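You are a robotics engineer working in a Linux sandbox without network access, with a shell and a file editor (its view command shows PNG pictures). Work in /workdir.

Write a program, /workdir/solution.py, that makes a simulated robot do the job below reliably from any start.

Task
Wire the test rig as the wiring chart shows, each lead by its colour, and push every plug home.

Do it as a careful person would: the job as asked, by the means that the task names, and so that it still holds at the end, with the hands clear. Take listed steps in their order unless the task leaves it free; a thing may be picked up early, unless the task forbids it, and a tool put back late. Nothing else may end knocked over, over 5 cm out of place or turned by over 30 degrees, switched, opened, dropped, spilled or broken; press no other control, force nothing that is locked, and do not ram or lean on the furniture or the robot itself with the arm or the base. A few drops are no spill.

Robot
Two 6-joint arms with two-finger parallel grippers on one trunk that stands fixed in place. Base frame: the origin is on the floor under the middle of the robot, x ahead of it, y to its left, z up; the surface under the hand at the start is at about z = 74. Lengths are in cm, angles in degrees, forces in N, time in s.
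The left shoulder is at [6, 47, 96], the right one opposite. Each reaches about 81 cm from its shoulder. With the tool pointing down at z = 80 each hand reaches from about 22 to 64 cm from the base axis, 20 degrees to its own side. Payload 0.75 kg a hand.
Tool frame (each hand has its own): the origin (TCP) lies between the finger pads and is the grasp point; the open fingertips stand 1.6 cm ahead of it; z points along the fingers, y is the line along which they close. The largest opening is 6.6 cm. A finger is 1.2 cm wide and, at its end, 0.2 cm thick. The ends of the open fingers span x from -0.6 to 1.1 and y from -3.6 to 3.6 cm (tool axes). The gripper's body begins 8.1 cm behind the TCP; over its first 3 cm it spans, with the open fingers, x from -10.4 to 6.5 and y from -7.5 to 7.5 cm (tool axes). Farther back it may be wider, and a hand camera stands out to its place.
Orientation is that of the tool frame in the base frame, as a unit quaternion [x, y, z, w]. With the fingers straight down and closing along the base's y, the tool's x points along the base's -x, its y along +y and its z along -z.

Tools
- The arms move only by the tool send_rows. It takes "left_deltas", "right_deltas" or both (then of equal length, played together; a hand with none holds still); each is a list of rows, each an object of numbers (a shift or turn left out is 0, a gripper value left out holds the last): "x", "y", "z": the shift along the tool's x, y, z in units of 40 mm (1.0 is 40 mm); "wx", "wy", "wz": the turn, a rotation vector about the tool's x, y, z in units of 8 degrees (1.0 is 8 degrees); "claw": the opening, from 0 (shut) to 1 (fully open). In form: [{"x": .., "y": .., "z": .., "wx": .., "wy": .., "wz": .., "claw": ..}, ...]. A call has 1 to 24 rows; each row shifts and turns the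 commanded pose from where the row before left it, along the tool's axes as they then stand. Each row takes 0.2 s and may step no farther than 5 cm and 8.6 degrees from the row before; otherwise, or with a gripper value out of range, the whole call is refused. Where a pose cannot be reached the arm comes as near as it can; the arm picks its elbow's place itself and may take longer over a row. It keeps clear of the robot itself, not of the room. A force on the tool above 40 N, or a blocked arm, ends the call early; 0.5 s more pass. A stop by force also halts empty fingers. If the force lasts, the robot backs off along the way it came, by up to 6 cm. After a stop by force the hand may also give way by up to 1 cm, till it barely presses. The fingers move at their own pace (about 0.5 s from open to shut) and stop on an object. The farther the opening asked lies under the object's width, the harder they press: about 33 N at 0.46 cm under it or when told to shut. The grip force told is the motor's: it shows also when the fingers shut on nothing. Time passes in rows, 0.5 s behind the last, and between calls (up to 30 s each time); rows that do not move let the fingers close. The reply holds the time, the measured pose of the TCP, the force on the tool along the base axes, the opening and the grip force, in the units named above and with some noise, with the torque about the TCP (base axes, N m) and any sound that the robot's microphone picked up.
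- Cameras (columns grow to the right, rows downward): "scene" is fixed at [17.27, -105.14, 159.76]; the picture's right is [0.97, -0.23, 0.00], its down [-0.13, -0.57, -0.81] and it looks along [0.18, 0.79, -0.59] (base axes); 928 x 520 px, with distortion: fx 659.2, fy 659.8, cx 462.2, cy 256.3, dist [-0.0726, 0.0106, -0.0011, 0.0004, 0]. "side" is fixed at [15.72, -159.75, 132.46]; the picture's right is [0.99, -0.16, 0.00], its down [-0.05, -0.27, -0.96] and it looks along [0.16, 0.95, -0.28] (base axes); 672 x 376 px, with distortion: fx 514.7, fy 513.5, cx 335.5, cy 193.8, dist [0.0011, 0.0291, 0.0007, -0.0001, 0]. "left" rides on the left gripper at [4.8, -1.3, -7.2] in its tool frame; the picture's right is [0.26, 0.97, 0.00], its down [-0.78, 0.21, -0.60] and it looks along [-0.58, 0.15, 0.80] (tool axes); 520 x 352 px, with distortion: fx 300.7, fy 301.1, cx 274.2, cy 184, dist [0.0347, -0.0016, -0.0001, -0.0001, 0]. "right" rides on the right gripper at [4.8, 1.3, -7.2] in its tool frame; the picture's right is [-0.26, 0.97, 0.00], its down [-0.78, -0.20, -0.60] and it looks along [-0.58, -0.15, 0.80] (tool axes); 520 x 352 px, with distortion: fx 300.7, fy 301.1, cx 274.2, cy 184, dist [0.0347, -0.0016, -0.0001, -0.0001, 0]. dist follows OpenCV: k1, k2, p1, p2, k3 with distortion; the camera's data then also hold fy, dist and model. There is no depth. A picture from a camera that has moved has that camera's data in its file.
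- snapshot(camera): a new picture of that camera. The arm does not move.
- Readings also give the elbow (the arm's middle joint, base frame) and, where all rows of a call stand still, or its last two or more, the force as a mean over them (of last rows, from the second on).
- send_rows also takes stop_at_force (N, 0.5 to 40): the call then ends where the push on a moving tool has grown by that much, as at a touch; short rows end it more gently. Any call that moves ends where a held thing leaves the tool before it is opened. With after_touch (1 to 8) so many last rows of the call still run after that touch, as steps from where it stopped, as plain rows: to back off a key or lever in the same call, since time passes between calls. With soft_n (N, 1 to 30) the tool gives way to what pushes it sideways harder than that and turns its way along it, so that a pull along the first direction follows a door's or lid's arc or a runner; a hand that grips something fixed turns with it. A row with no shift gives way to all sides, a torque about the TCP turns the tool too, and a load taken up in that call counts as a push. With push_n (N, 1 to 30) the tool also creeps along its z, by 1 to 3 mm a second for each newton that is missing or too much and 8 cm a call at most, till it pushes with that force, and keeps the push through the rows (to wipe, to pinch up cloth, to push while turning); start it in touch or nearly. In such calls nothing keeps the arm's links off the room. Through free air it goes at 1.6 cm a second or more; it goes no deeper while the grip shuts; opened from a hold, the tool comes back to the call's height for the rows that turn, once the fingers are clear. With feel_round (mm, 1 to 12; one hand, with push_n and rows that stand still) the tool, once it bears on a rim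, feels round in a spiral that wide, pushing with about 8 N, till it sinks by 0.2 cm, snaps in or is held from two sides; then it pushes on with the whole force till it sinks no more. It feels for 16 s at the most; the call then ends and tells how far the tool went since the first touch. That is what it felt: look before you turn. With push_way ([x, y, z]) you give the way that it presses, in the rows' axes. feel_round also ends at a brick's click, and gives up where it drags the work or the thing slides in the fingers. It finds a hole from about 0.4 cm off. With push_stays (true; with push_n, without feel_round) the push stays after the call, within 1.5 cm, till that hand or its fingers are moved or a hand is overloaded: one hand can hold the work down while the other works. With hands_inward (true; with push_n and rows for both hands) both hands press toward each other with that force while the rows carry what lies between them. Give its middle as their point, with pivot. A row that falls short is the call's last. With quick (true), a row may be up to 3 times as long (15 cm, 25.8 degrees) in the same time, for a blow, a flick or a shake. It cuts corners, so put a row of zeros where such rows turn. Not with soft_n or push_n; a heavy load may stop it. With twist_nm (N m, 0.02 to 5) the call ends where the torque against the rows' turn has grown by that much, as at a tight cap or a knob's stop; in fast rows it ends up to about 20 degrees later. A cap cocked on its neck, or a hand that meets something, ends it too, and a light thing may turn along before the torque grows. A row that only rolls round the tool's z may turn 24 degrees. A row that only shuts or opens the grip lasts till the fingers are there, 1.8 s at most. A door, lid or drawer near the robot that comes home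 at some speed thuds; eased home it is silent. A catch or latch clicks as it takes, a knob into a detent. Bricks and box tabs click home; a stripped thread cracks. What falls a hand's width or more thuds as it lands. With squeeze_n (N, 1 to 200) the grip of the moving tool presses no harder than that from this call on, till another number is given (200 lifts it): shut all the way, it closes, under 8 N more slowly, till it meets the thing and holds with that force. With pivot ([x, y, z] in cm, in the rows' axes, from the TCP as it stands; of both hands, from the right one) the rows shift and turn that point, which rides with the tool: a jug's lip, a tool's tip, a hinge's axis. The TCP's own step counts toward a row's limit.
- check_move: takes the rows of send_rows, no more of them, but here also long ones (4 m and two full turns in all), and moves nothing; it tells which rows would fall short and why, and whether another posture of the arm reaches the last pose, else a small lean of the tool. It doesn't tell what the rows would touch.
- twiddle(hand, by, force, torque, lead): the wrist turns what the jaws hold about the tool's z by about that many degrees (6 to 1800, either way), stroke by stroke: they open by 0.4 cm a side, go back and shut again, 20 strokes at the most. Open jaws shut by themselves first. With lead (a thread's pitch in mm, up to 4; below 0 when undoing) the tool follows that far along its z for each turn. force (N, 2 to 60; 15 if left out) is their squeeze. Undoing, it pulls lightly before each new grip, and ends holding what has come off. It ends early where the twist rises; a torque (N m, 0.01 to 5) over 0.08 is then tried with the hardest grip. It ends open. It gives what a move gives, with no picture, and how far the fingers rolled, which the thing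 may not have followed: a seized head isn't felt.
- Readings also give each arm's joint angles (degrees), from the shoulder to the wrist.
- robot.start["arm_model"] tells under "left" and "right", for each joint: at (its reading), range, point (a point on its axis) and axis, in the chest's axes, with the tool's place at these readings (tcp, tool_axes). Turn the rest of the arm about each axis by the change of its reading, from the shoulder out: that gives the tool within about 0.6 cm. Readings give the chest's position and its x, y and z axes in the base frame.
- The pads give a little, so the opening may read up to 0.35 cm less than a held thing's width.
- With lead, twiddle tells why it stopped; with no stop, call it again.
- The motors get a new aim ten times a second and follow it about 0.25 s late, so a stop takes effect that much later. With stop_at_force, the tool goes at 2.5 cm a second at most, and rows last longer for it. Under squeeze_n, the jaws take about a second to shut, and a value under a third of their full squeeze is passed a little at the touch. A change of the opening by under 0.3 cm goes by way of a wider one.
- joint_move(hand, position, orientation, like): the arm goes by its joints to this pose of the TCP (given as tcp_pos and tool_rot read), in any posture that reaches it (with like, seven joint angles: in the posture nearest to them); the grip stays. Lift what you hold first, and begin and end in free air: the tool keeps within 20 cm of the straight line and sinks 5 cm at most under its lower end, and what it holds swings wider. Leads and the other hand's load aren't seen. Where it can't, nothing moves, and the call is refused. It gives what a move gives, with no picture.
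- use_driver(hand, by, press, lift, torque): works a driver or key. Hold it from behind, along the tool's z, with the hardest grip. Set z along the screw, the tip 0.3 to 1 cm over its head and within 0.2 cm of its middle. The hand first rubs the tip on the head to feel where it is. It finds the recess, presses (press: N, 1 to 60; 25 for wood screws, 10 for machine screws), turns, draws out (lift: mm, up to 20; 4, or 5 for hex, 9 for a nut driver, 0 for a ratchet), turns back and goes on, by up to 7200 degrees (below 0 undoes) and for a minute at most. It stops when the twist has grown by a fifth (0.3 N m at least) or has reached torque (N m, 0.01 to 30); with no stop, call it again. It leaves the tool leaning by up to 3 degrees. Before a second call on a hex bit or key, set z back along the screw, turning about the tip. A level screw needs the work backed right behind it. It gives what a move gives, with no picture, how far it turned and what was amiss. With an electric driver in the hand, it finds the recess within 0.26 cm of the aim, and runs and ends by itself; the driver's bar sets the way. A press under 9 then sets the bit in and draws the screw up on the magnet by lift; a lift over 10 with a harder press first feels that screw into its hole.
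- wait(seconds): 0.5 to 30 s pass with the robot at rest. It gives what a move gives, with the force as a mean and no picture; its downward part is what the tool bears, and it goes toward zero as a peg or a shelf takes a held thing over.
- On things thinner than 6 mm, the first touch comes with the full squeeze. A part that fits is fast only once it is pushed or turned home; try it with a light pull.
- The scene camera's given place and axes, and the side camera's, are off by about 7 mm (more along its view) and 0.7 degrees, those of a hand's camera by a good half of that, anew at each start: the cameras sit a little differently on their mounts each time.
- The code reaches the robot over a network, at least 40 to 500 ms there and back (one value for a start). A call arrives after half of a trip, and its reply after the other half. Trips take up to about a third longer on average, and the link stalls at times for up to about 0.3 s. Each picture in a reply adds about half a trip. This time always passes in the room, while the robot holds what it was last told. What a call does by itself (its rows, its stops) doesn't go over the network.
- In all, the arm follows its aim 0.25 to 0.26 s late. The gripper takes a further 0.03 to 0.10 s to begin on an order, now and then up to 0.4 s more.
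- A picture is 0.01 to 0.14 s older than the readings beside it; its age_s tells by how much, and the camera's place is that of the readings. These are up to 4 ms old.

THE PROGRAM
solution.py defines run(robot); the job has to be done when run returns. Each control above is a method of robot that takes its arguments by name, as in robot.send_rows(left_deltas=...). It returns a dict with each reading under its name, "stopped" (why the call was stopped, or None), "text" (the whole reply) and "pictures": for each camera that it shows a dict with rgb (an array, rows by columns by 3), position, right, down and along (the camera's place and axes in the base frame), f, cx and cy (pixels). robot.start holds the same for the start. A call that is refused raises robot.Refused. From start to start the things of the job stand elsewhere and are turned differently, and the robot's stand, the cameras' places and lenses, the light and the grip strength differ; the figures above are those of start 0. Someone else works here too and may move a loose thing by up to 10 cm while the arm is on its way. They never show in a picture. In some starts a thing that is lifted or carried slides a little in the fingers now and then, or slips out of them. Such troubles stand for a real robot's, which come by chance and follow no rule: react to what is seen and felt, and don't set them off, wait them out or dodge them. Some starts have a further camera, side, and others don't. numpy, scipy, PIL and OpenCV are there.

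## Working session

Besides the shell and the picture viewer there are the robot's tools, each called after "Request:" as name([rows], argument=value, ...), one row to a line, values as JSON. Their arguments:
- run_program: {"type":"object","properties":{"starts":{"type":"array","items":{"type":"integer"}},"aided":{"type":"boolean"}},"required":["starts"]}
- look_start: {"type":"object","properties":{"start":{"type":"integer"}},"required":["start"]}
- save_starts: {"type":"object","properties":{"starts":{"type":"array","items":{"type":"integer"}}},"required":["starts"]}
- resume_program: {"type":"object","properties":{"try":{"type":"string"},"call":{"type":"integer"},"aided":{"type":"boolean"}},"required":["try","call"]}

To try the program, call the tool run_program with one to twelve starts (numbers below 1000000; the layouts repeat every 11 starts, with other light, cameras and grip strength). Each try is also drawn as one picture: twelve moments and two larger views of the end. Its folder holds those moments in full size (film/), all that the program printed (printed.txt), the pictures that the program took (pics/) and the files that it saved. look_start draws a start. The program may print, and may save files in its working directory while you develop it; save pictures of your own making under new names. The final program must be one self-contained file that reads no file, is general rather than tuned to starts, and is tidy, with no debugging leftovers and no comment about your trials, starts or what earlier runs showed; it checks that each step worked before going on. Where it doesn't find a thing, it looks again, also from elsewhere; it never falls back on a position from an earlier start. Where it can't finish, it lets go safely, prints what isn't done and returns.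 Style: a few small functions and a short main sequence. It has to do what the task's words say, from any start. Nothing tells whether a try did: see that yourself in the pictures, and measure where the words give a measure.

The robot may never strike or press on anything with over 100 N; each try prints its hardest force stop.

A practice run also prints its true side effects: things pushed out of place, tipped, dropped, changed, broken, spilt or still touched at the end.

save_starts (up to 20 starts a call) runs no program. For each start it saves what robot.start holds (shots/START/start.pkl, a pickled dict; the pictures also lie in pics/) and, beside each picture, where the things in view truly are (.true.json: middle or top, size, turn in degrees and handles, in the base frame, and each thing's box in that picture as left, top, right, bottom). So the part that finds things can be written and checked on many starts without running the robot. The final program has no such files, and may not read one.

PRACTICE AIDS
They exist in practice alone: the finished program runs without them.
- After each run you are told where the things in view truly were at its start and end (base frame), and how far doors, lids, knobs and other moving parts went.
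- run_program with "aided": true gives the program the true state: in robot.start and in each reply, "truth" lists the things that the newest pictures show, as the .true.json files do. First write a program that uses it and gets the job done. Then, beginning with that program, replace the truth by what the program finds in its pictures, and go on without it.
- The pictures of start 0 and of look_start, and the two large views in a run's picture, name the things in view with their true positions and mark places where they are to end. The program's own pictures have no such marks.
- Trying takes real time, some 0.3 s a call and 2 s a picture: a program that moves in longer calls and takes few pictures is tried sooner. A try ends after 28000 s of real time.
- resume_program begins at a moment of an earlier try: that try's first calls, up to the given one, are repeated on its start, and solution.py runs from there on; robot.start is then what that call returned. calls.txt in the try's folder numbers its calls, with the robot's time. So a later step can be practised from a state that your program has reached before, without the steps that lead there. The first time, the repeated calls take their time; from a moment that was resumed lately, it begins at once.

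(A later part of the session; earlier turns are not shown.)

```bash
cd /workdir && cat src/f_work.py; cat devnote.py devrec.py
```

```text
# ---------------------------------------------------------------- handling the plugs

def aimed(target, yaw, tilt, ahead):
    """The tool's pose that has a target at this place in the tool's frame."""
    return tool_pose(target, yaw, tilt) @ shift(*-np.array(ahead))


def look_down(job, arm, place, aside=0.0):
    """Looks at a plug's place and its cable from as steeply above as the arm can."""
    target = carry(place, (-2, 0, 0))
    outward = np.degrees(np.arctan2(*(target - arm.shoulder)[1::-1]))
    stances = [aimed(target, yaw + aside, tilt, ahead) for tilt in (-10, 0, 10, 20, 30, 40)
               for ahead in ((-7.5, 2 * arm.sign, 17), (-6.3, 1.5 * arm.sign, 13)) for yaw in (0, outward)]
    job.go(arm, next((stance for stance in stances if arm.margin(stance) > 3), stances[-1]))
    job.fresh.append(job.look(arm))


def survey_plan(job, plan):
    """Looks from above until the best plan rests on a fresh and steep view; gives that plan, or None."""
    for _ in range(4):
        if not plan or (plan.plug.view in job.fresh and shows_well(plan.plug.view, plan.plug.pose[:3, 3])):
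            return plan
        plug = plan.plug
        look_down(job, nearer_first(job, plug.pose[1, 3] + 5 * plan.arm.sign)[0], plug.pose, 20 * np.sin(7 * job.setbacks[plug.colour]))
        if not any(other.view is job.fresh[-1] and distance(other.pose, plug.pose) < 2.2 for other in job.loose(plug.colour)):
            job.forget(plug)
            job.setbacks[plug.colour] += 0.15
            if plan.socket in job.unseen():
                return None
        plan = best_plan(job)
    return None


def cable_near(view, colour, foot, along):
    """The place to grip a cable that was expected here, as a view from right over it shows it; or None."""
    aside, yaw = grid(np.arange(-1.2, 1.25, 0.1), np.arange(-30, 31, 5)).T
    feet = np.array([foot @ shift(along, y) @ turn("z", angle) @ shift(-along) for y, angle in zip(aside, yaw)])
    lines = grid((-0.12, 0.12, -0.5, 0.5), along + np.linspace(-1.4, 1.4, 9), [0.3])[:, [1, 0, 2]]
    shown = colours_in(view, np.array([carry(each, lines) for each in feet]))[COLOURS.index(colour)].reshape(len(feet), 2, -1).mean(2)
    score = shown @ (1, -0.5) - 0.1 * abs(aside) - 0.002 * abs(yaw)
    return feet[score.argmax()] if score.max() > 0.35 else None


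def look_close(job, plan):
    """Looks at a plug or its cable from where it will be gripped; gives the plan that follows, or None."""
    plug, grip = plan.plug, plan.grip
    target = carry(plan.foot, (grip.along, 0, 0.3)) if on_cable(grip) else plug.pose[:3, 3]
    stance = pose(grasp_pose(plan.foot, grip)[:3, :3], target) @ shift(1, 0, -7.4)
    job.go(plan.arm, shift(z=max(5.6 - stance[2, 3], 0)) @ stance)
    _, view = job.glance(plan.arm)
    found = cable_near(view, plug.colour, plan.foot, grip.along) if on_cable(grip) else plug_in_depth(view, plug)
    if found is None:
        job.fresh.clear()
        plan = None
    elif on_cable(grip):
        note("cable", step_between(plan.foot @ shift(grip.along), found @ shift(grip.along)) * (57, 57, 57, 1, 1, 1), rate_hold(job, plug, [view], found, grip.along))
        as_thought = rate_hold(job, plug, [view], found, grip.along)[1] or not plan.clean
        plan = plan._replace(foot=found) if as_thought and can_grasp(job, plan.arm, found, plug.kind, grip) else None
    else:
        job.forget(plug)
        job.plugs.append(plug._replace(pose=found))
        plan = plan_for(job, job.plugs[-1], [plug.view, view], plan.socket, plan.goal)
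        if plan and on_cable(plan.grip):
            return look_close(job, plan)
    if not plan:
        note("doubt", plug.colour, grip)
        job.setbacks.update({plug.colour: 0.15, (plug.colour, round(grip.along / 3)): 0.8})
    return plan


def descend(job, plan):
    """Brings the half-open fingers down on both sides of a plug or its cable."""
    arm, tool = plan.arm, grasp_pose(plan.foot, plan.grip)
    job.go(arm, shift(z=HOVER) @ tool, thickness(plan.plug.kind, plan.grip.along) + SPARE)
    job.disturb()
    for above in (2.4, 1.0, 0.0):
        arm.move(shift(z=above) @ tool, pace=0.8 if above else 0.4)
    for _ in range(3):
        short = arm.tool[2, 3] - tool[2, 3]
        if short < 0.22 or arm.force[2] > 7:
            break
        arm.move(tool, pace=0.4)
    note("down", arm.tool[:3, 3] - tool[:3, 3], arm.force)
    if short > 0.5:
        raise Mishap("a finger came down on something")
    if arm.force[2] > 9:
        arm.move(shift(z=0.08) @ arm.tool)


def pick(job, plan):
    """Grips a plug or its cable and draws it out from under other cables; gives the plug's pose in the tool's frame."""
    arm, plug, grip, foot = plan.arm, plan.plug, plan.grip, plan.foot
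    width = thickness(plug.kind, grip.along)
    descend(job, plan)
    hold = usual_hold(plug.kind, grip)
    hold[[0, 2], 3] = np.linalg.solve(arm.tool, plug.pose)[[0, 2], 3]
    arm.grip(0)
    while on_cable(grip) and arm.opening < 0.12 and foot[2, 3] < 1.5:
        foot = shift(z=1) @ foot
        arm.move(grasp_pose(foot, grip), claw=width + SPARE, pace=0.4)
        arm.grip(0)
    note("grip", arm.opening, width, arm.force, foot[2, 3])
    if arm.opening < 0.12:
        raise Mishap("the fingers shut on nothing")
    if on_cable(grip) and arm.opening > width + 0.2:
        raise Mishap("the fingers caught more than the cable")
    job.shifted(plug.colour, bound_for(plan.socket, plan.goal))
    job.forget(plug)
    back = grasp_pose(foot @ shift(-pull_back(min(grip.along, -2.5))), grip, 0.8)
    if (on_cable(grip) or nose_covered(job, plug)) and fits(job, arm, back, arm.opening):
        note("back")
        arm.move(grasp_pose(foot, grip, 0.3), back, pace=1.0)
    return hold


def holds_plug(arm, kind):
    return -0.23 < arm.opening - MAKES[kind].width < 0.05


def on_its_side(arm, kind):
    make = MAKES[kind]
    return make.width != make.height and not holds_plug(arm, kind) and arm.opening > make.height - 0.3


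def check_hold(job, arm, plug, hold):
    """Looks how the plug sits between the fingers now."""
    camera = arm.tool_in_camera()
    view = job.glance(arm)[0].without(camera, finger_solids(arm.opening, [-arm.sign])[:1], 2)
    found = held_plug(view, plug, camera @ hold)
    change = step_between(camera @ hold, found)
    note("hold", np.degrees(change[:3]), change[3:], arm.opening)
    return np.linalg.solve(camera, found)


def workable_hold(job, arm, socket, hold):
    """The hold to aim by: a plug that the hand can't bring level goes in slightly tipped. None if it is too far off."""
    tip = shift(BODY / 2 + MAKES[socket.kind].nose)
    holds = (hold @ tip @ turn("y", pitch) @ np.linalg.inv(tip) for pitch in (0, 3, -3, 6, -6, 9, -9))
    return next((each for each in holds if can_insert(job, arm, socket, each)), None)


def insert(arm, socket, hold, aside, above):
    """Leads a held plug's nose into a socket and pushes until it snaps home; tells whether it did.

    It comes in from above and from the side away from the shoulder, so that no joint has to reverse.
    """
    nose, outward, snaps = MAKES[socket.kind].nose, np.sign(socket.y - arm.shoulder[1]), arm.sounds["snap"]

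    def at(depth, out=0.0, up=0.0):
        return shift(y=arm.skew + aside + out * outward) @ seated(socket, nose - depth, above + up) @ np.linalg.inv(hold)

    for depth, out, up in ((-1.7, 0.55, 0.6), (-1.1, 0.3, 0.4), (-0.6, 0.12, 0.25), (-0.25, 0, 0.15)):
        arm.move(at(depth, out, up), pace=1.2)
    log = [arm.tool[:3, 3] - at(-0.25, 0, 0.15)[:3, 3]]
    arm.move(at(0, 0, 0.12), at(0.25), pace=0.15, push=3)
    for force in (6, 8, 10, 13, 17, 20, 21, 23):
        depth = (arm.tool @ hold)[0, 3] + BODY / 2 + nose
        log += [force, (arm.tool @ hold @ shift(BODY / 2 + nose))[:3, 3] - (0, socket.y, SOCKET_Z)]
        if force > 6 and depth < 0.035 * (force - 6):
            break
        arm.move(at(min(depth + 0.45, nose + 0.15)), pace=0.2, push=force)
        if arm.sounds["snap"] > snaps:
            arm.move(at(nose))
            arm.skew += 0.4 * (carry(arm.tool @ hold, (BODY / 2, 0, 0))[1] - socket.y - arm.skew)
            note("IN", (aside, above), *log)
            return True
    note("MISS", (aside, above), *log)
    arm.move(at(-2.4), pace=0.8)
    return False


def swing(arm, end, pivot, slack):
    """Carries a plug as high and as far back as its cable allows, so that this peels off the table and comes down behind it."""
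    def behind(tool):
        return shift(-np.clip((slack - distance(tool, pivot)) / 2, 3, np.clip(tool[0, 3] + 24, 3, 13))) @ tool

    def raised(tool, most):
        room = np.sqrt(max(slack ** 2 - np.sum((tool - pivot)[:2, 3] ** 2), 0))
        return shift(z=np.clip(room, min(TRAVEL_HEIGHT, slack / 2.5), most) - tool[2, 3]) @ tool

    line = straight_line(behind(arm.tool), behind(end), 4)
    lifted = raised(shift(min(-6.5 - arm.tool[0, 3], 0)) @ arm.tool, TRAVEL_HEIGHT)
    arm.move(lifted, *map(raised, line, np.minimum(np.linspace(14, 38, len(line) + 1)[1:], 22)), end, pace=3.3)


def plug_in(job, plan, hold):
    """Brings a held plug to its socket and tries around the hole until it goes in; tells whether it did."""
    arm, socket, colour = plan.arm, plan.socket, plan.plug.colour
    waiting = seated(socket, MAKES[socket.kind].nose + 3.0, 2.5)
    backdrop = -8 * np.sign(socket.y) if LOOKALIKES.get(colour) == socket.face else 0
    height, twins = TRAVEL_HEIGHT, job.anchors(colour) + [twin.pose for twin in job.loose(colour)]
    if twins and abs(socket.y - plan.foot[1, 3]) > 10:
        swing(arm, shift(y=backdrop) @ waiting @ np.linalg.inv(hold), twins[0], STRETCH - 3 * len(job.anchors(colour)))
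    for tries in (((0, 0), (0, 0.15)), ((-0.2, 0), (0.2, 0)), ((0, -0.2), (0, 0.35)), ((-0.35, 0.1), (0.35, 0.1))):
        if not holds_plug(arm, socket.kind):
            return False
        arm.travel(shift(y=backdrop) @ waiting @ np.linalg.inv(hold), height)
        hold, height = check_hold(job, arm, plan.plug, hold), 0
        aim = workable_hold(job, arm, socket, hold)
        if aim is None or not holds_plug(arm, socket.kind):
            return False
        if backdrop:
            arm.move(waiting @ np.linalg.inv(aim))
            job.glance(arm)
        if any(insert(arm, socket, aim, *offset) for offset in tries):
            return True
    return False


def let_go(arm):
    """Opens the fingers just enough and takes them out and away."""
    arm.grip(min(arm.opening + 1.4, FULL_OPENING))
    arm.move(arm.tool @ shift(z=-2.6), pace=1.5)
    arm.move(shift(-2.0, 0, 2.8) @ arm.tool, pace=1.5, claw=FULL_OPENING)


def roll_for(job, plan):
    """How far to tip a plug that is held by the wrong faces; a twisted cable allows only one way, so the ways take turns."""
    arm, plug = plan.arm, plan.plug
    if on_cable(plan.grip) or not on_its_side(arm, plug.kind) or not (plan.clean or arm.opening < MAKES[plug.kind].width):
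        return 0
    job.setbacks.update({(plug.colour, "rolled"): 1, (plug.colour, 0): 0.6})
    return 55 * (-1) ** job.setbacks[plug.colour, "rolled"]


def lay_down(job, plan):
    """Lays a held lead's plug at its goal or in a clear place, not far off if another cable may come along; gives that place."""
    arm, grip, goal, roll = plan.arm, plan.grip, plan.goal, roll_for(job, plan)
    held = arm.tool @ np.linalg.inv(grasp_pose(np.eye(4), grip))
    start, low = shift(*held[:2, 3]) @ turn("z", heading(held)), on_cable(grip) or held[2, 3] < 2
    sure = plan.clean and not on_cable(grip) and arm.opening < MAKES[plan.plug.kind].width + 0.05
    goals = goal.places if goal and plan.direct and sure else []
    place = next((place for place in goals if can_grasp(job, arm, place, plan.plug.kind, grip)), None)
    if place is None:
        place = free_place(job, plan, start, 60 if sure or not low else 9, roll)
    note("lay", start[:2, 3], heading(start), place[:2, 3], heading(place))
    if on_cable(grip):
        height = lift_height(grip.along)
        arm.move(grasp_pose(start, grip, height), grasp_pose(place @ shift(-0.3 * grip.along), grip, height - 1), pace=1.5)
    elif goal and sure and (goals or distance(start, place) > 9):
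        swing(arm, grasp_pose(place, grip, 2.5), goal.pivot, goal.slack)
    elif low and distance(start, place) < 9:
        arm.move(grasp_pose(start, grip, 1.0), grasp_pose(place, grip, 1.0), pace=1.2)
    else:
        arm.travel(grasp_pose(place, grip, 3))
    ways = [tipped_pose(job, plan, place, share * roll) for share in (1, 0.8, -1, -0.8) if roll]
    tipped = next((way for way in ways if way is not None), None)
    if tipped is None:
        arm.move(grasp_pose(place, grip, 0.7 if on_cable(grip) else 0.25), pace=1.2)
    else:
        note("ROLL", arm.opening, roll, [way is not None for way in ways])
        arm.move(shift(z=1) @ tipped, tipped, pace=1.2)
    let_go(arm)
    return place


def carry_out(job, plan):
    """Takes a plug to its socket or its goal, or else lays it down where the next try is easier."""
    note("DO", plan.arm.side, plan.grip, plan.clean, plan.direct, plan.cost, plan.plug.colour, plan.plug.pose[:3, 3], heading(plan.plug.pose), dip(plan.plug.pose), plan.socket.y if plan.goal is None else ("CLEAR" if job.errand else "CLEAR FOLD", plan.goal.places[0][:2, 3]))
    colour, errand = plan.plug.colour, job.errand
    if plan.goal:
        job.setbacks[colour, "moved" if errand else "folded"] += 0.5 if errand else 1
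    hold = pick(job, plan)
    if plan.direct and not plan.goal and plug_in(job, plan, hold):
        job.done.add(plan.socket)
        job.setbacks[colour] = job.setbacks[colour, 0] = 0
        let_go(plan.arm)
        job.look(plan.arm)
        return
    job.last_seen[colour] = place = lay_down(job, plan)
    if not plan.goal or abs(place[1, 3] - bound_for(plan.socket, plan.goal)) > 2:
        job.setbacks[colour, 0] *= 0.5 if on_cable(plan.grip) else 1
        job.setbacks.update({colour: 0.3 if plan.direct else 0.1, (colour, round(plan.grip.along / 3)): 0.4})
    elif errand:
        job.errand = errand._replace(moves=errand.moves[1:]) if errand.moves[1:] else None
    look_down(job, plan.arm, place)


def press_home(job, socket, gap):
    """Grips a plug that has worked loose in its socket and pushes it in again."""
    job.done.discard(socket)
    ways = [(arm, usual_hold(socket.kind, Grip(-0.4, tilt, False))) for tilt in TILTS for arm in nearer_first(job, socket.y)]
    arm, hold = next((way for way in ways if can_insert(job, way[0], socket, way[1])), ways[-1])
    tool = seated(socket, gap) @ np.linalg.inv(hold)
    job.go(arm, shift(-1, 0, HOVER) @ tool, MAKES[socket.kind].width + SPARE)
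    job.disturb()
    for above in (1.2, 0):
        arm.move(shift(z=above) @ tool, pace=0.8)
    arm.grip(0)
    note("PRESS", socket.name, gap, arm.opening)
    if arm.opening > 0.8:
        job.done.add(socket)
        for force, share in ((6, 0.5), (10, 1), (14, 1), (0, 1)):
            arm.move(shift(share * gap + 0.015 * force) @ tool, pace=0.3, push=force)
    let_go(arm)
    job.look(arm)


def recover(job):
    """Puts down whatever the hands hold and gets them clear."""
    for arm in set(job.arms) - job.parked:
        for step in (put_down, let_go, job.look):
            try:
                step(arm)
            except Mishap as mishap:
                print(f"Trouble with the {arm.side} hand: {mishap}")


def put_down(arm):
    tool = arm.tool
    if 0.12 < arm.opening < 2.4 and tool[2, 3] > 5.5 and arm.reply[arm.side + "_grip_force"] > 10:
        back = shift(min(-9 - tool[0, 3], 0)) @ tool
        arm.move(back, shift(z=2.6 - tool[2, 3]) @ back, pace=1.5)


def carefully(job, step, *arguments):
    """Does one step; after a mishap the hands are emptied and clear. Tells whether it went without one."""
    try:
        step(job, *arguments)
        return True
    except Mishap as mishap:
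        print("Trouble:", mishap)
        note("MISHAP", mishap)
        recover(job)
        return False


def attempt(job, plan):
    """Looks again at what a plan rests on, and gets on with one plug."""
    plan = survey_plan(job, plan)
    errand = plan.errand if plan else job.errand
    job.errand = errand._replace(patience=errand.patience - 1) if errand and errand.patience else None
    plan = plan and look_close(job, plan)
    snaps = job.heard("snap")
    if plan and not carefully(job, carry_out, plan):
        job.setbacks.update({plan.plug.colour: 0.3, (plan.plug.colour, round(plan.grip.along / 3)): 1.2})
        if job.heard("snap") > snaps:
            job.done.add(plan.socket)


def wire_up(job):
    """Works through the plugs, looking for those that go missing, ever less choosily."""
    searches, missing = [(0, 0.42), (0, 0.42), (20, 0.35), (-20, 0.28), (10, 0.2)], len(job.unseen())
    for step in range(90):
        if not job.open_sockets() or max(arm.reply["time_s"] for arm in job.arms) > TIME_LIMIT:
            return
        if job.plugs and len(job.unseen()) > missing:
            carefully(job, search)
        if not job.under_way():
            carefully(job, catch_up)
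        plan = best_plan(job)
        while not plan and searches:
            turned, job.least_quality = searches.pop(0)
            job.plugs = []
            carefully(job, survey, posts(job), turned)
            carefully(job, catch_up)
            plan = best_plan(job)
        if not plan:
            return
        missing, pops = len(job.unseen()), job.heard("pop")
        note("PLAN", step, plan.plug.colour, plan.socket.name, np.round(plan.plug.pose[:2, 3]), "t", round(max(a.reply["time_s"] for a in job.arms)), round(time.process_time()))
        if not carefully(job, attempt, plan):
            job.setbacks[plan.plug.colour] += 0.3
        if job.heard("pop") > pops:
            note("POP")
            inspect(job)


def measure_gap(job, socket):
    arm = nearer_first(job, socket.y + 0.1)[0]
    for aside, yaw in ((-2.2, 0), (0, 25), (0, -25)):
        if socket in job.done and socket not in job.gaps:
            job.go(arm, aimed((-1.5, socket.y + aside, SOCKET_Z), yaw, 14, (-4, 0, 10)))
            job.look(arm)


def inspect(job):
    """Measures how each plug sits and presses home any that isn't seen to be so; tells whether all were."""
    for socket in SOCKETS:
        carefully(job, measure_gap, socket)
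    gaps = {socket: job.gaps.get(socket, 0.25) for socket in SOCKETS if socket in job.done}
    note("gaps", np.array(list(gaps.values())))
    loose = [socket for socket, gap in gaps.items() if gap > (0.3 if job.setbacks[socket] else 0.16)]
    for socket in loose:
        job.setbacks[socket] += 1
        carefully(job, press_home, socket, gaps[socket])
    return not loose and not job.open_sockets()


def run(robot):
    job = Job(robot)
    try:
        for arm in job.arms:
            calibrate(job, arm)
        job.wiring = read_chart(job)
        for _ in range(4):
            wire_up(job)
            if inspect(job):
                break
    except Mishap as mishap:
        print("Stopped:", mishap)
    for arm in job.arms:
        carefully(job, Job.park, arm)
    for socket in SOCKETS:
        if socket not in job.done:
            print("Not wired:", socket.name)

import time

NOTES=[]
def note(*a,quiet=False):
    def f(x):
        if isinstance(x,(float,np.floating)): return '%.2f'%x
        if isinstance(x,tuple): return '('+' '.join(map(f,x))+')'
        return str(x)
    if not quiet:
        n=len(REC.log)-1 if 'REC' in globals() else 0
        with open('notes.txt','a') as o: print(n,*map(f,a),file=o)
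def extra(r):
    t=' | '.join(l for l in r['text'].split('\n') if not l.startswith(('time_s','left','right','chest','stopped')))
    return t.replace('the left tool went since the first touch','went').replace('the right tool went since the first touch','went')+' | '+str(r['stopped']).split('): ')[-1].split(';')[0]

# ---- dev recorder
import pickle as _pickle, traceback as _tb
np.set_printoptions(precision=2, suppress=True, linewidth=200)
def _strip(r):
    r = dict(r)
    if r.get("pictures"):
        r["pictures"] = {k: {a: b for a, b in p.items() if a != "rgb"} for k, p in r["pictures"].items()}
    return r
class _Rec:
    def __init__(s, robot):
        s._r = robot; s.start = robot.start; s.Refused = robot.Refused; s.log = [("start", {}, _strip(robot.start))]
    def __getattr__(s, name):
        f = getattr(s._r, name)
        def call(**kw):
            try: r = f(**kw)
            except s.Refused as e:
                s.log.append((name, kw, {"refused": str(e)})); raise
            s.log.append((name, kw, _strip(r))); return r
        return call
_run = run
import builtins as _b
def run(robot):
    global REC
    REC = rec = _Rec(robot)
    try: _run(rec)
    except Exception: print(_tb.format_exc())
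    finally: _pickle.dump(rec.log, open("log.pkl", "wb")); _pickle.dump(_VIEWS, open("views.pkl", "wb"))
_VIEWS, _LOOKS = {}, []
def _state(job):
    return dict(done=[s.name for s in job.done],wiring={s.name:c for s,c in job.wiring.items()},setbacks={getattr(k,"name",k):v for k,v in job.setbacks.items()},views=_LOOKS[::-1][:30],
        plugs=[(p.colour,p.kind,p.pose,p.quality,p.view.picture['index']) for p in job.plugs],parked=[a.side for a in job.parked],
        arms=[dict(calibration=a.calibration,joints=a.joints,reported=a.reported,covariance=a.covariance,opening=a.opening) for a in job.arms])
_glance0, _look0 = Job.glance, Job.look
def _glance(job,arm,*a,**k):
    pic,view=_glance0(job,arm,*a,**k); i=pic.picture['index']=len(REC.log)-1
    _VIEWS[i]=dict(pose=pic.pose,joints=pic.joints,opening=pic.opening,side=arm.side,tic=arm.tool_in_camera(),cal=arm.calibration,file=pic.picture.get('file'),lens={k:v for k,v in pic.picture.items() if k!='rgb'},kind='glance',**_state(job))
    return pic,view
def _look(job,arm,*a,**k):
    v=_look0(job,arm,*a,**k); i=len(REC.log)-1; _LOOKS.append(i); _VIEWS[i].update(_state(job),kind='look'); return v
Job.glance, Job.look = _glance, _look
```

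Request:
run_program(starts=[66,67,68,69,70,71,72,73,74,75,76,87])

```text
start 66: the program ran to its end; ended at 1189 s after 811 calls; force stops 0; side effects: none; picture: runs/026_start66/film.png
truly, at the start (base frame, cm): red lead middle [36.0, 39.3, 74.3]; red plug middle [48.0, 42.7, 74.6], turned -89.0 degrees; red plug middle [48.2, 36.5, 74.6], turned -89.0 degrees; orange lead middle [35.6, 17.7, 74.7]; orange plug middle [47.8, 17.8, 74.6], turned -101.0 degrees; orange plug middle [46.6, 11.7, 74.6], turned -101.0 degrees; blue lead middle [26.2, 18.0, 74.2]; blue plug middle [36.3, 25.7, 74.7], turned -67.0 degrees; blue plug middle [38.7, 20.0, 74.7], turned -67.0 degrees; white lead middle [34.0, -6.0, 74.3]; white plug middle [46.5, -5.2, 74.6], turned -100.0 degrees; white plug middle [45.4, -11.3, 74.6], turned -100.0 degrees; purple lead middle [39.1, 7.8, 74.3]; purple plug middle [51.6, 6.4, 74.6], turned -111.0 degrees; purple plug middle [49.4, 0.6, 74.6], turned -111.0 degrees; green lead middle [36.4, -37.9, 74.3]
truly, at the end (base frame, cm): red lead middle [44.8, 23.8, 76.5]; red plug middle [53.8, 10.4, 77.2], turned -89.0 degrees; red plug middle [53.8, 37.3, 77.2], turned -90.0 degrees; orange lead middle [42.0, 36.7, 75.7]; orange plug middle [53.8, 41.7, 77.2], turned -90.0 degrees; orange plug middle [53.8, 30.2, 77.2], turned -90.0 degrees; blue lead middle [42.6, 16.0, 75.5]; blue plug middle [54.0, 25.8, 77.2], turned -90.0 degrees; blue plug middle [54.0, 6.0, 77.2], turned -90.0 degrees; white lead middle [42.2, 10.1, 75.5]; white plug middle [53.8, 18.3, 77.2], turned -90.0 degrees; white plug middle [53.8, 1.6, 77.1], turned -91.0 degrees; purple lead middle [42.0, -8.5, 75.4]; purple plug middle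 [53.8, -2.8, 77.2], turned -90.0 degrees; purple plug middle [53.8, -15.1, 77.2], turned -90.0 degrees; green lead middle [43.8, -15.0, 75.7]

start 67: the program ran to its end; ended at 979 s after 637 calls; force stops 0; side effects: none; picture: runs/026_start67/film.png
truly, at the start (base frame, cm): red lead middle [33.1, 37.8, 74.3]; red plug middle [44.9, 42.1, 74.6], turned -85.0 degrees; red plug middle [45.5, 35.9, 74.6], turned -85.0 degrees; orange lead middle [37.8, 18.1, 74.8]; orange plug middle [50.1, 19.4, 74.6], turned -99.0 degrees; orange plug middle [49.1, 13.2, 74.6], turned -99.0 degrees; blue lead middle [29.7, 17.3, 74.3]; blue plug middle [41.8, 21.0, 74.7], turned -87.0 degrees; blue plug middle [42.1, 14.8, 74.7], turned -87.0 degrees; white lead middle [34.2, -5.6, 74.4]; white plug middle [47.0, -6.9, 74.6], turned -110.0 degrees; white plug middle [44.1, -12.6, 74.6], turned -108.0 degrees; purple lead middle [33.7, -1.0, 74.4]; purple plug middle [44.1, 6.1, 74.6], turned -73.0 degrees; purple plug middle [46.0, 0.2, 74.6], turned -72.0 degrees; green lead middle [34.8, -38.9, 74.3]
truly, at the end (base frame, cm): red lead middle [44.7, 23.9, 76.6]; red plug middle [53.8, 10.4, 77.2], turned -90.0 degrees; red plug middle [53.7, 37.3, 77.2], turned -89.0 degrees; orange lead middle [42.0, 36.3, 75.7]; orange plug middle [53.8, 41.7, 77.2], turned -90.0 degrees; orange plug middle [53.8, 30.2, 77.3], turned -90.0 degrees; blue lead middle [42.6, 16.0, 75.5]; blue plug middle [54.0, 25.8, 77.2], turned -89.0 degrees; blue plug middle [54.0, 6.0, 77.2], turned -90.0 degrees; white lead middle [42.5, 8.5, 75.5]; white plug middle [53.8, 18.3, 77.2], turned -90.0 degrees; white plug middle [53.8, 1.6, 77.3], turned -89.0 degrees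; purple lead middle [43.0, -5.5, 75.4]; purple plug middle [53.8, -2.8, 77.2], turned -91.0 degrees; purple plug middle [53.8, -15.0, 77.2], turned -91.0 degrees; green lead middle [43.8, -15.1, 75.8]

start 68: the program ran to its end; ended at 1240 s after 744 calls; force stops 0; side effects: none; picture: runs/026_start68/film.png
truly, at the start (base frame, cm): red lead middle [37.5, 41.0, 74.4]; red plug middle [50.2, 45.3, 74.6], turned -82.0 degrees; red plug middle [48.7, 40.0, 74.6], turned -80.0 degrees; orange lead middle [31.5, 15.1, 74.3]; orange plug middle [43.4, 19.3, 74.6], turned -85.0 degrees; orange plug middle [43.9, 13.1, 74.6], turned -85.0 degrees; blue lead middle [41.0, 33.4, 74.4]; blue plug middle [53.4, 33.9, 74.7], turned -103.0 degrees; blue plug middle [52.6, 27.8, 74.7], turned -102.0 degrees; white lead middle [38.5, -9.0, 74.3]; white plug middle [50.4, -5.4, 74.6], turned -87.0 degrees; white plug middle [50.7, -11.6, 74.6], turned -87.0 degrees; purple lead middle [40.2, 3.0, 74.3]; purple plug middle [52.0, 7.2, 74.6], turned -85.0 degrees; purple plug middle [52.6, 1.0, 74.6], turned -85.0 degrees; green lead middle [29.4, -33.2, 74.4]
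truly, at the end (base frame, cm): red lead middle [44.7, 23.9, 76.6]; red plug middle [53.8, 10.4, 77.2], turned -91.0 degrees; red plug middle [53.8, 37.3, 77.2], turned -90.0 degrees; orange lead middle [41.9, 36.4, 75.5]; orange plug middle [53.8, 41.7, 77.2], turned -90.0 degrees; orange plug middle [53.8, 30.2, 77.3], turned -89.0 degrees; blue lead middle [42.6, 16.1, 75.4]; blue plug middle [54.0, 25.8, 77.2], turned -90.0 degrees; blue plug middle [54.0, 6.0, 77.2], turned -90.0 degrees; white lead middle [42.3, 10.0, 75.5]; white plug middle [53.8, 18.3, 77.2], turned -90.0 degrees; white plug middle [53.8, 1.6, 77.2], turned -90.0 degrees; purple lead middle [42.0, -8.5, 75.4]; purple plug middle [53.8, -2.8, 77.2], turned -90.0 degrees; purple plug middle [53.8, -15.1, 77.1], turned -90.0 degrees; green lead middle [43.8, -15.0, 75.6]

start 69: the program ran to its end; ended at 882 s after 604 calls; force stops 0; side effects: none; picture: runs/026_start69/film.png
truly, at the start (base frame, cm): red lead middle [34.0, 35.4, 74.4]; red plug middle [42.3, 44.9, 74.6], turned -59.0 degrees; red plug middle [45.6, 39.7, 74.6], turned -58.0 degrees; orange lead middle [33.7, 14.4, 74.3]; orange plug middle [44.4, 17.5, 74.6], turned -70.0 degrees; orange plug middle [46.5, 11.7, 74.6], turned -70.0 degrees; blue lead middle [29.1, 31.9, 74.4]; blue plug middle [41.9, 33.2, 74.7], turned -97.0 degrees; blue plug middle [40.7, 27.0, 74.7], turned -99.0 degrees; white lead middle [35.6, -5.9, 74.3]; white plug middle [47.4, -1.8, 74.6], turned -86.0 degrees; white plug middle [47.9, -8.0, 74.6], turned -86.0 degrees; purple lead middle [27.2, 9.1, 74.3]; purple plug middle [39.8, 8.7, 74.6], turned -106.0 degrees; purple plug middle [38.0, 2.7, 74.6],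 turned -106.0 degrees; green lead middle [34.8, -21.3, 74.3]
truly, at the end (base frame, cm): red lead middle [38.8, 28.7, 75.5]; red plug middle [48.8, 42.3, 77.2], turned -89.0 degrees; red plug middle [48.8, 15.4, 77.2], turned -90.0 degrees; orange lead middle [38.3, 41.0, 75.6]; orange plug middle [48.8, 35.2, 77.2], turned -90.0 degrees; orange plug middle [48.8, 46.7, 77.3], turned -89.0 degrees; blue lead middle [37.6, 20.8, 75.4]; blue plug middle [49.0, 30.8, 77.2], turned -89.0 degrees; blue plug middle [49.0, 11.0, 77.2], turned -91.0 degrees; white lead middle [37.2, 15.1, 75.7]; white plug middle [48.7, 23.3, 77.2], turned -90.0 degrees; white plug middle [48.8, 6.6, 77.3], turned -90.0 degrees; purple lead middle [37.0, -3.7, 75.5]; purple plug middle [48.8, 2.2, 77.3], turned -90.0 degrees; purple plug middle [48.8, -10.1, 77.2], turned -90.0 degrees; green lead middle [37.2, -9.5, 75.6]

start 70: the program ran to its end; ended at 1040 s after 715 calls; force stops 0; side effects: none; picture: runs/026_start70/film.png
truly, at the start (base frame, cm): red lead middle [28.0, 47.7, 74.3]; red plug middle [40.2, 44.9, 74.6], turned -117.0 degrees; red plug middle [37.3, 39.4, 74.6], turned -117.0 degrees; orange lead middle [27.4, 25.8, 74.4]; orange plug middle [39.0, 20.8, 74.7], turned -118.0 degrees; orange plug middle [35.1, 16.2, 74.7], turned -128.0 degrees; blue lead middle [31.0, 24.3, 74.4]; blue plug middle [40.3, 33.0, 74.7], turned -65.0 degrees; blue plug middle [43.2, 27.4, 74.7], turned -60.0 degrees; white lead middle [26.2, -9.9, 74.3]; white plug middle [36.8, -3.3, 74.6], turned -72.0 degrees; white plug middle [38.7, -9.2, 74.6], turned -72.0 degrees; purple lead middle [34.0, 3.6, 74.3]; purple plug middle [46.6, 3.7, 74.6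], turned -104.0 degrees; purple plug middle [45.1, -2.3, 74.6], turned -104.0 degrees; green lead middle [35.6, -36.4, 74.3]
truly, at the end (base frame, cm): red lead middle [39.7, 28.9, 76.6]; red plug middle [48.8, 15.4, 77.2], turned -90.0 degrees; red plug middle [48.8, 42.3, 77.2], turned -90.0 degrees; orange lead middle [36.9, 41.4, 75.5]; orange plug middle [48.8, 46.7, 77.2], turned -90.0 degrees; orange plug middle [48.8, 35.2, 77.2], turned -90.0 degrees; blue lead middle [37.6, 20.9, 75.5]; blue plug middle [48.9, 30.8, 77.3], turned -90.0 degrees; blue plug middle [49.0, 11.0, 77.3], turned -90.0 degrees; white lead middle [37.2, 15.1, 75.7]; white plug middle [48.8, 23.3, 77.3], turned -90.0 degrees; white plug middle [48.8, 6.6, 77.3], turned -90.0 degrees; purple lead middle [37.0, -3.6, 75.4]; purple plug middle [48.8, 2.2, 77.2], turned -90.0 degrees; purple plug middle [48.8, -10.1, 77.2], turned -90.0 degrees; green lead middle [37.1, -9.5, 75.5]

start 71: the program ran to its end; ended at 849 s after 610 calls; force stops 0; side effects: none; picture: runs/026_start71/film.png
truly, at the start (base frame, cm): red lead middle [27.7, 41.5, 74.3]; red plug middle [39.5, 45.8, 74.6], turned -84.0 degrees; red plug middle [40.1, 39.6, 74.6], turned -84.0 degrees; orange lead middle [27.9, 16.3, 74.5]; orange plug middle [39.0, 11.0, 75.1], turned -128.0 degrees; orange plug middle [36.9, 7.9, 74.7], turned -120.0 degrees; blue lead middle [34.4, 13.7, 74.3]; blue plug middle [46.3, 18.6, 74.7], turned -88.0 degrees; blue plug middle [46.9, 12.3, 74.7], turned -80.0 degrees; white lead middle [29.9, -5.5, 74.3]; white plug middle [42.4, -5.4, 74.6], turned -104.0 degrees; white plug middle [40.9, -11.4, 74.6], turned -104.0 degrees; purple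 lead middle [34.4, 3.4, 74.3]; purple plug middle [46.6, 6.2, 74.6], turned -90.0 degrees; purple plug middle [46.4, 0.0, 74.6], turned -92.0 degrees; green lead middle [31.0, -34.7, 74.3]
truly, at the end (base frame, cm): red lead middle [39.7, 23.9, 76.6]; red plug middle [48.8, 10.4, 77.2], turned -90.0 degrees; red plug middle [48.8, 37.3, 77.2], turned -89.0 degrees; orange lead middle [37.0, 36.9, 75.9]; orange plug middle [48.8, 41.7, 77.2], turned -90.0 degrees; orange plug middle [48.8, 30.2, 77.2], turned -149.0 degrees; blue lead middle [37.6, 15.8, 75.5]; blue plug middle [49.0, 25.8, 77.2], turned -89.0 degrees; blue plug middle [49.0, 6.0, 77.2], turned -90.0 degrees; white lead middle [37.2, 10.1, 75.6]; white plug middle [48.8, 18.3, 77.3], turned -89.0 degrees; white plug middle [48.8, 1.6, 77.2], turned -89.0 degrees; purple lead middle [36.9, -8.6, 75.6]; purple plug middle [48.7, -2.8, 77.3], turned -90.0 degrees; purple plug middle [48.7, -15.0, 77.3], turned -91.0 degrees; green lead middle [38.8, -15.0, 75.8]

start 72: the program ran to its end; ended at 1339 s after 714 calls; force stops 0; side effects: none; picture: runs/026_start72/film.png
truly, at the start (base frame, cm): red lead middle [34.5, 52.2, 74.3]; red plug middle [46.9, 50.2, 74.6], turned -113.0 degrees; red plug middle [44.4, 44.5, 74.6], turned -113.0 degrees; orange lead middle [31.5, 16.3, 74.4]; orange plug middle [42.5, 22.3, 74.6], turned -75.0 degrees; orange plug middle [44.1, 16.3, 74.6], turned -76.0 degrees; blue lead middle [35.8, 27.0, 74.3]; blue plug middle [47.2, 32.5, 74.7], turned -79.0 degrees; blue plug middle [48.4, 26.5, 74.7], turned -79.0 degrees; white lead middle [34.8, -0.8, 74.3]; white plug middle [47.1, -3.4, 74.6], turned -116.0 degrees; white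 plug middle [44.4, -8.9, 74.6], turned -116.0 degrees; purple lead middle [40.6, 12.4, 74.3]; purple plug middle [52.8, 9.6, 74.6], turned -117.0 degrees; purple plug middle [50.0, 4.1, 74.6], turned -117.0 degrees; green lead middle [39.3, -21.5, 74.4]
truly, at the end (base frame, cm): red lead middle [44.8, 28.9, 76.6]; red plug middle [53.8, 15.4, 77.2], turned -90.0 degrees; red plug middle [53.8, 42.3, 77.2], turned -90.0 degrees; orange lead middle [41.9, 41.3, 75.5]; orange plug middle [53.8, 46.7, 77.2], turned -90.0 degrees; orange plug middle [53.8, 35.2, 77.2], turned -90.0 degrees; blue lead middle [42.6, 20.7, 75.7]; blue plug middle [54.0, 30.8, 77.3], turned -89.0 degrees; blue plug middle [54.0, 11.0, 77.2], turned -90.0 degrees; white lead middle [42.3, 15.1, 75.5]; white plug middle [53.8, 23.3, 77.2], turned -90.0 degrees; white plug middle [53.8, 6.6, 77.2], turned -90.0 degrees; purple lead middle [42.0, -3.7, 75.7]; purple plug middle [53.8, 2.2, 77.2], turned -90.0 degrees; purple plug middle [53.8, -10.1, 77.2], turned -90.0 degrees; green lead middle [42.2, -9.6, 75.5]

start 73: the program ran to its end; ended at 1274 s after 862 calls; force stops 0; side effects: none; picture: runs/026_start73/film.png
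truly, at the start (base frame, cm): red lead middle [35.5, 49.0, 74.3]; red plug middle [48.0, 48.0, 74.6], turned -109.0 degrees; red plug middle [46.0, 42.1, 74.6], turned -109.0 degrees; orange lead middle [29.0, 13.9, 74.3]; orange plug middle [38.4, 22.8, 74.6], turned -59.0 degrees; orange plug middle [40.5, 17.3, 74.7], turned -59.0 degrees; blue lead middle [34.7, 31.8, 74.3]; blue plug middle [46.7, 36.0, 74.7], turned -85.0 degrees; blue plug middle [47.2, 29.8, 74.7], turned -85.0 degrees; white lead middle [27.4, -8.0, 74.3]; white plug middle [38.2, -1.6, 74.6], turned -74.0 degrees; white plug middle [39.9, -7.6, 74.6], turned -74.0 degrees; purple lead middle [35.0, 8.2, 74.4]; purple plug middle [47.2, 10.9, 74.6], turned -89.0 degrees; purple plug middle [47.2, 4.9, 74.6], turned -93.0 degrees; green lead middle [35.8, -35.1, 74.3]
truly, at the end (base frame, cm): red lead middle [38.8, 28.8, 75.6]; red plug middle [48.8, 42.3, 77.2], turned -89.0 degrees; red plug middle [48.8, 15.4, 77.2], turned -90.0 degrees; orange lead middle [38.0, 40.7, 75.7]; orange plug middle [48.7, 35.2, 77.3], turned -89.0 degrees; orange plug middle [48.8, 46.7, 77.2], turned -90.0 degrees; blue lead middle [37.6, 20.8, 75.3]; blue plug middle [49.0, 30.8, 77.2], turned -89.0 degrees; blue plug middle [49.0, 11.0, 77.2], turned -91.0 degrees; white lead middle [37.2, 15.2, 75.6]; white plug middle [48.7, 23.3, 77.2], turned -90.0 degrees; white plug middle [48.7, 6.6, 77.3], turned -90.0 degrees; purple lead middle [37.0, -3.7, 75.5]; purple plug middle [48.8, 2.2, 77.3], turned -89.0 degrees; purple plug middle [48.8, -10.1, 77.2], turned -91.0 degrees; green lead middle [38.8, -10.1, 75.7]

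start 74: the program ran to its end; ended at 1224 s after 703 calls; force stops 0; side effects: none; picture: runs/026_start74/film.png
truly, at the start (base frame, cm): red lead middle [27.8, 52.1, 74.3]; red plug middle [40.0, 49.2, 74.6], turned -118.0 degrees; red plug middle [37.1, 43.7, 74.6], turned -118.0 degrees; orange lead middle [33.7, 23.7, 74.3]; orange plug middle [46.3, 24.6, 74.6], turned -100.0 degrees; orange plug middle [45.1, 18.5, 74.6], turned -100.0 degrees; blue lead middle [35.0, 40.0, 74.3]; blue plug middle [47.6, 40.2, 74.7], turned -103.0 degrees; blue plug middle [46.3, 34.1, 74.7], turned -103.0 degrees; white lead middle [31.8, 2.5, 74.3]; white plug middle [43.9, -0.9, 74.6], turned -115.0 degrees; white plug middle [40.7, -6.1, 74.6], turned -119.0 degrees; purple lead middle [33.3, 6.4, 74.3]; purple plug middle [44.6, 11.4, 74.6], turned -84.0 degrees; purple plug middle [46.0, 5.3, 74.6], turned -82.0 degrees; green lead middle [27.9, -34.1, 74.3]
truly, at the end (base frame, cm): red lead middle [39.8, 28.8, 76.7]; red plug middle [48.8, 15.4, 77.2], turned -90.0 degrees; red plug middle [48.8, 42.3, 77.3], turned -89.0 degrees; orange lead middle [37.0, 41.3, 75.4]; orange plug middle [48.8, 46.7, 77.2], turned -90.0 degrees; orange plug middle [48.8, 35.2, 77.2], turned -90.0 degrees; blue lead middle [37.6, 20.7, 75.6]; blue plug middle [49.0, 30.8, 77.3], turned -89.0 degrees; blue plug middle [49.0, 11.0, 77.2], turned -90.0 degrees; white lead middle [37.5, 13.7, 75.4]; white plug middle [48.8, 23.3, 77.2], turned -90.0 degrees; white plug middle [48.8, 6.6, 77.3], turned -90.0 degrees; purple lead middle [38.1, -0.4, 75.4]; purple plug middle [48.8, 2.2, 77.3], turned -91.0 degrees; purple plug middle [48.8, -10.1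, 77.2], turned -90.0 degrees; green lead middle [38.8, -10.1, 75.6]
Trouble: a finger came down on something
Trouble: a finger came down on something

start 75: the program ran to its end; ended at 1359 s after 684 calls; force stops 0; side effects: none; picture: runs/026_start75/film.png
truly, at the start (base frame, cm): red lead middle [34.9, 32.2, 74.3]; red plug middle [44.3, 40.4, 74.6], turned -63.0 degrees; red plug middle [47.1, 34.9, 74.6], turned -63.0 degrees; orange lead middle [32.8, 8.6, 74.4]; orange plug middle [45.3, 9.5, 74.6], turned -100.0 degrees; orange plug middle [44.2, 3.3, 74.6], turned -100.0 degrees; blue lead middle [35.3, 22.4, 74.3]; blue plug middle [47.0, 27.3, 74.7], turned -82.0 degrees; blue plug middle [48.0, 21.1, 74.7], turned -82.0 degrees; white lead middle [31.5, -11.2, 74.4]; white plug middle [42.0, -4.1, 74.6], turned -69.0 degrees; white plug middle [43.8, -10.0, 74.6], turned -70.0 degrees; purple lead middle [40.4, 5.3, 74.3]; purple plug middle [52.8, 5.1, 74.6], turned -106.0 degrees; purple plug middle [51.3, -0.9, 74.6], turned -105.0 degrees; green lead middle [30.8, -37.5, 74.3]
truly, at the end (base frame, cm): red lead middle [44.8, 23.8, 76.7]; red plug middle [53.8, 10.4, 77.3], turned -89.0 degrees; red plug middle [53.8, 37.3, 77.3], turned -89.0 degrees; orange lead middle [43.1, 35.8, 75.5]; orange plug middle [53.8, 30.2, 77.2], turned -90.0 degrees; orange plug middle [53.8, 41.7, 77.2], turned -90.0 degrees; blue lead middle [42.6, 16.0, 75.5]; blue plug middle [54.0, 25.8, 77.2], turned -90.0 degrees; blue plug middle [54.0, 6.0, 77.3], turned -90.0 degrees; white lead middle [42.2, 10.1, 75.6]; white plug middle [53.7, 18.3, 77.2], turned -90.0 degrees; white plug middle [53.8, 1.6, 77.2], turned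 -90.0 degrees; purple lead middle [41.9, -8.4, 75.5]; purple plug middle [53.7, -2.8, 77.2], turned -91.0 degrees; purple plug middle [53.7, -15.1, 77.2], turned -91.0 degrees; green lead middle [42.2, -14.6, 75.6]

start 76: the program ran to its end; ended at 1133 s after 739 calls; force stops 0; side effects: none; picture: runs/026_start76/film.png
truly, at the start (base frame, cm): red lead middle [37.9, 40.7, 74.3]; red plug middle [50.3, 42.6, 74.6], turned -96.0 degrees; red plug middle [49.6, 36.4, 74.6], turned -96.0 degrees; orange lead middle [36.9, 7.8, 74.5]; orange plug middle [45.3, 17.1, 74.7], turned -59.0 degrees; orange plug middle [48.7, 11.9, 74.6], turned -55.0 degrees; blue lead middle [39.7, 13.3, 74.4]; blue plug middle [48.1, 22.8, 74.7], turned -54.0 degrees; blue plug middle [51.5, 17.6, 74.7], turned -56.0 degrees; white lead middle [38.5, -15.9, 74.3]; white plug middle [47.1, -7.0, 74.6], turned -58.0 degrees; white plug middle [50.5, -12.1, 74.6], turned -58.0 degrees; purple lead middle [35.7, 6.4, 74.8]; purple plug middle [48.2, 7.0, 74.7], turned -102.0 degrees; purple plug middle [47.0, 0.8, 74.6], turned -100.0 degrees; green lead middle [36.9, -32.2, 74.3]
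truly, at the end (base frame, cm): red lead middle [44.8, 23.9, 76.7]; red plug middle [53.7, 10.4, 77.3], turned -90.0 degrees; red plug middle [53.8, 37.3, 77.2], turned -90.0 degrees; orange lead middle [44.7, 30.1, 75.9]; orange plug middle [53.8, 41.7, 77.2], turned -89.0 degrees; orange plug middle [53.7, 30.2, 77.3], turned -89.0 degrees; blue lead middle [45.3, 17.6, 75.9]; blue plug middle [54.0, 25.8, 77.2], turned 90.0 degrees; blue plug middle [54.0, 6.1, 77.2], turned 88.0 degrees; white lead middle [42.2, 10.0, 75.5]; white plug middle [53.7, 18.3, 77.2], turned -90.0 degrees; white plug middle [53.8, 1.6, 77.2], turned -90.0 degrees; purple lead middle [41.9, -9.0, 75.5]; purple plug middle [53.8, -2.8, 77.2], turned -90.0 degrees; purple plug middle [53.7, -15.0, 77.2], turned -91.0 degrees; green lead middle [42.1, -14.6, 75.6]

start 87: the program ran to its end; ended at 1283 s after 687 calls; force stops 0; side effects: none; picture: runs/026_start87/film.png
truly, at the start (base frame, cm): red lead middle [37.9, 40.7, 74.3]; red plug middle [50.3, 42.6, 74.6], turned -96.0 degrees; red plug middle [49.6, 36.4, 74.6], turned -96.0 degrees; orange lead middle [36.9, 7.8, 74.5]; orange plug middle [45.3, 17.1, 74.7], turned -59.0 degrees; orange plug middle [48.7, 11.9, 74.6], turned -55.0 degrees; blue lead middle [39.7, 13.3, 74.4]; blue plug middle [48.1, 22.8, 74.7], turned -54.0 degrees; blue plug middle [51.5, 17.6, 74.7], turned -56.0 degrees; white lead middle [38.5, -15.9, 74.3]; white plug middle [47.1, -7.0, 74.6], turned -58.0 degrees; white plug middle [50.5, -12.1, 74.6], turned -58.0 degrees; purple lead middle [35.7, 6.4, 74.8]; purple plug middle [48.2, 7.0, 74.7], turned -102.0 degrees; purple plug middle [47.0, 0.8, 74.6],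 turned -100.0 degrees; green lead middle [36.9, -32.2, 74.3]
truly, at the end (base frame, cm): red lead middle [44.8, 23.8, 76.7]; red plug middle [53.8, 10.4, 77.3], turned -90.0 degrees; red plug middle [53.8, 37.3, 77.3], turned -90.0 degrees; orange lead middle [44.4, 30.2, 75.8]; orange plug middle [53.8, 41.6, 77.2], turned -88.0 degrees; orange plug middle [53.8, 30.2, 77.2], turned -90.0 degrees; blue lead middle [44.2, 19.8, 75.4]; blue plug middle [54.0, 25.8, 77.3], turned -91.0 degrees; blue plug middle [53.9, 6.1, 77.3], turned -93.0 degrees; white lead middle [44.0, 9.6, 75.7]; white plug middle [53.8, 1.6, 77.2], turned -91.0 degrees; white plug middle [53.7, 18.2, 77.3], turned -89.0 degrees; purple lead middle [42.0, -8.6, 75.5]; purple plug middle [53.8, -2.8, 77.2], turned -90.0 degrees; purple plug middle [53.8, -15.1, 77.2], turned -90.0 degrees; green lead middle [42.1, -14.6, 75.5]
```

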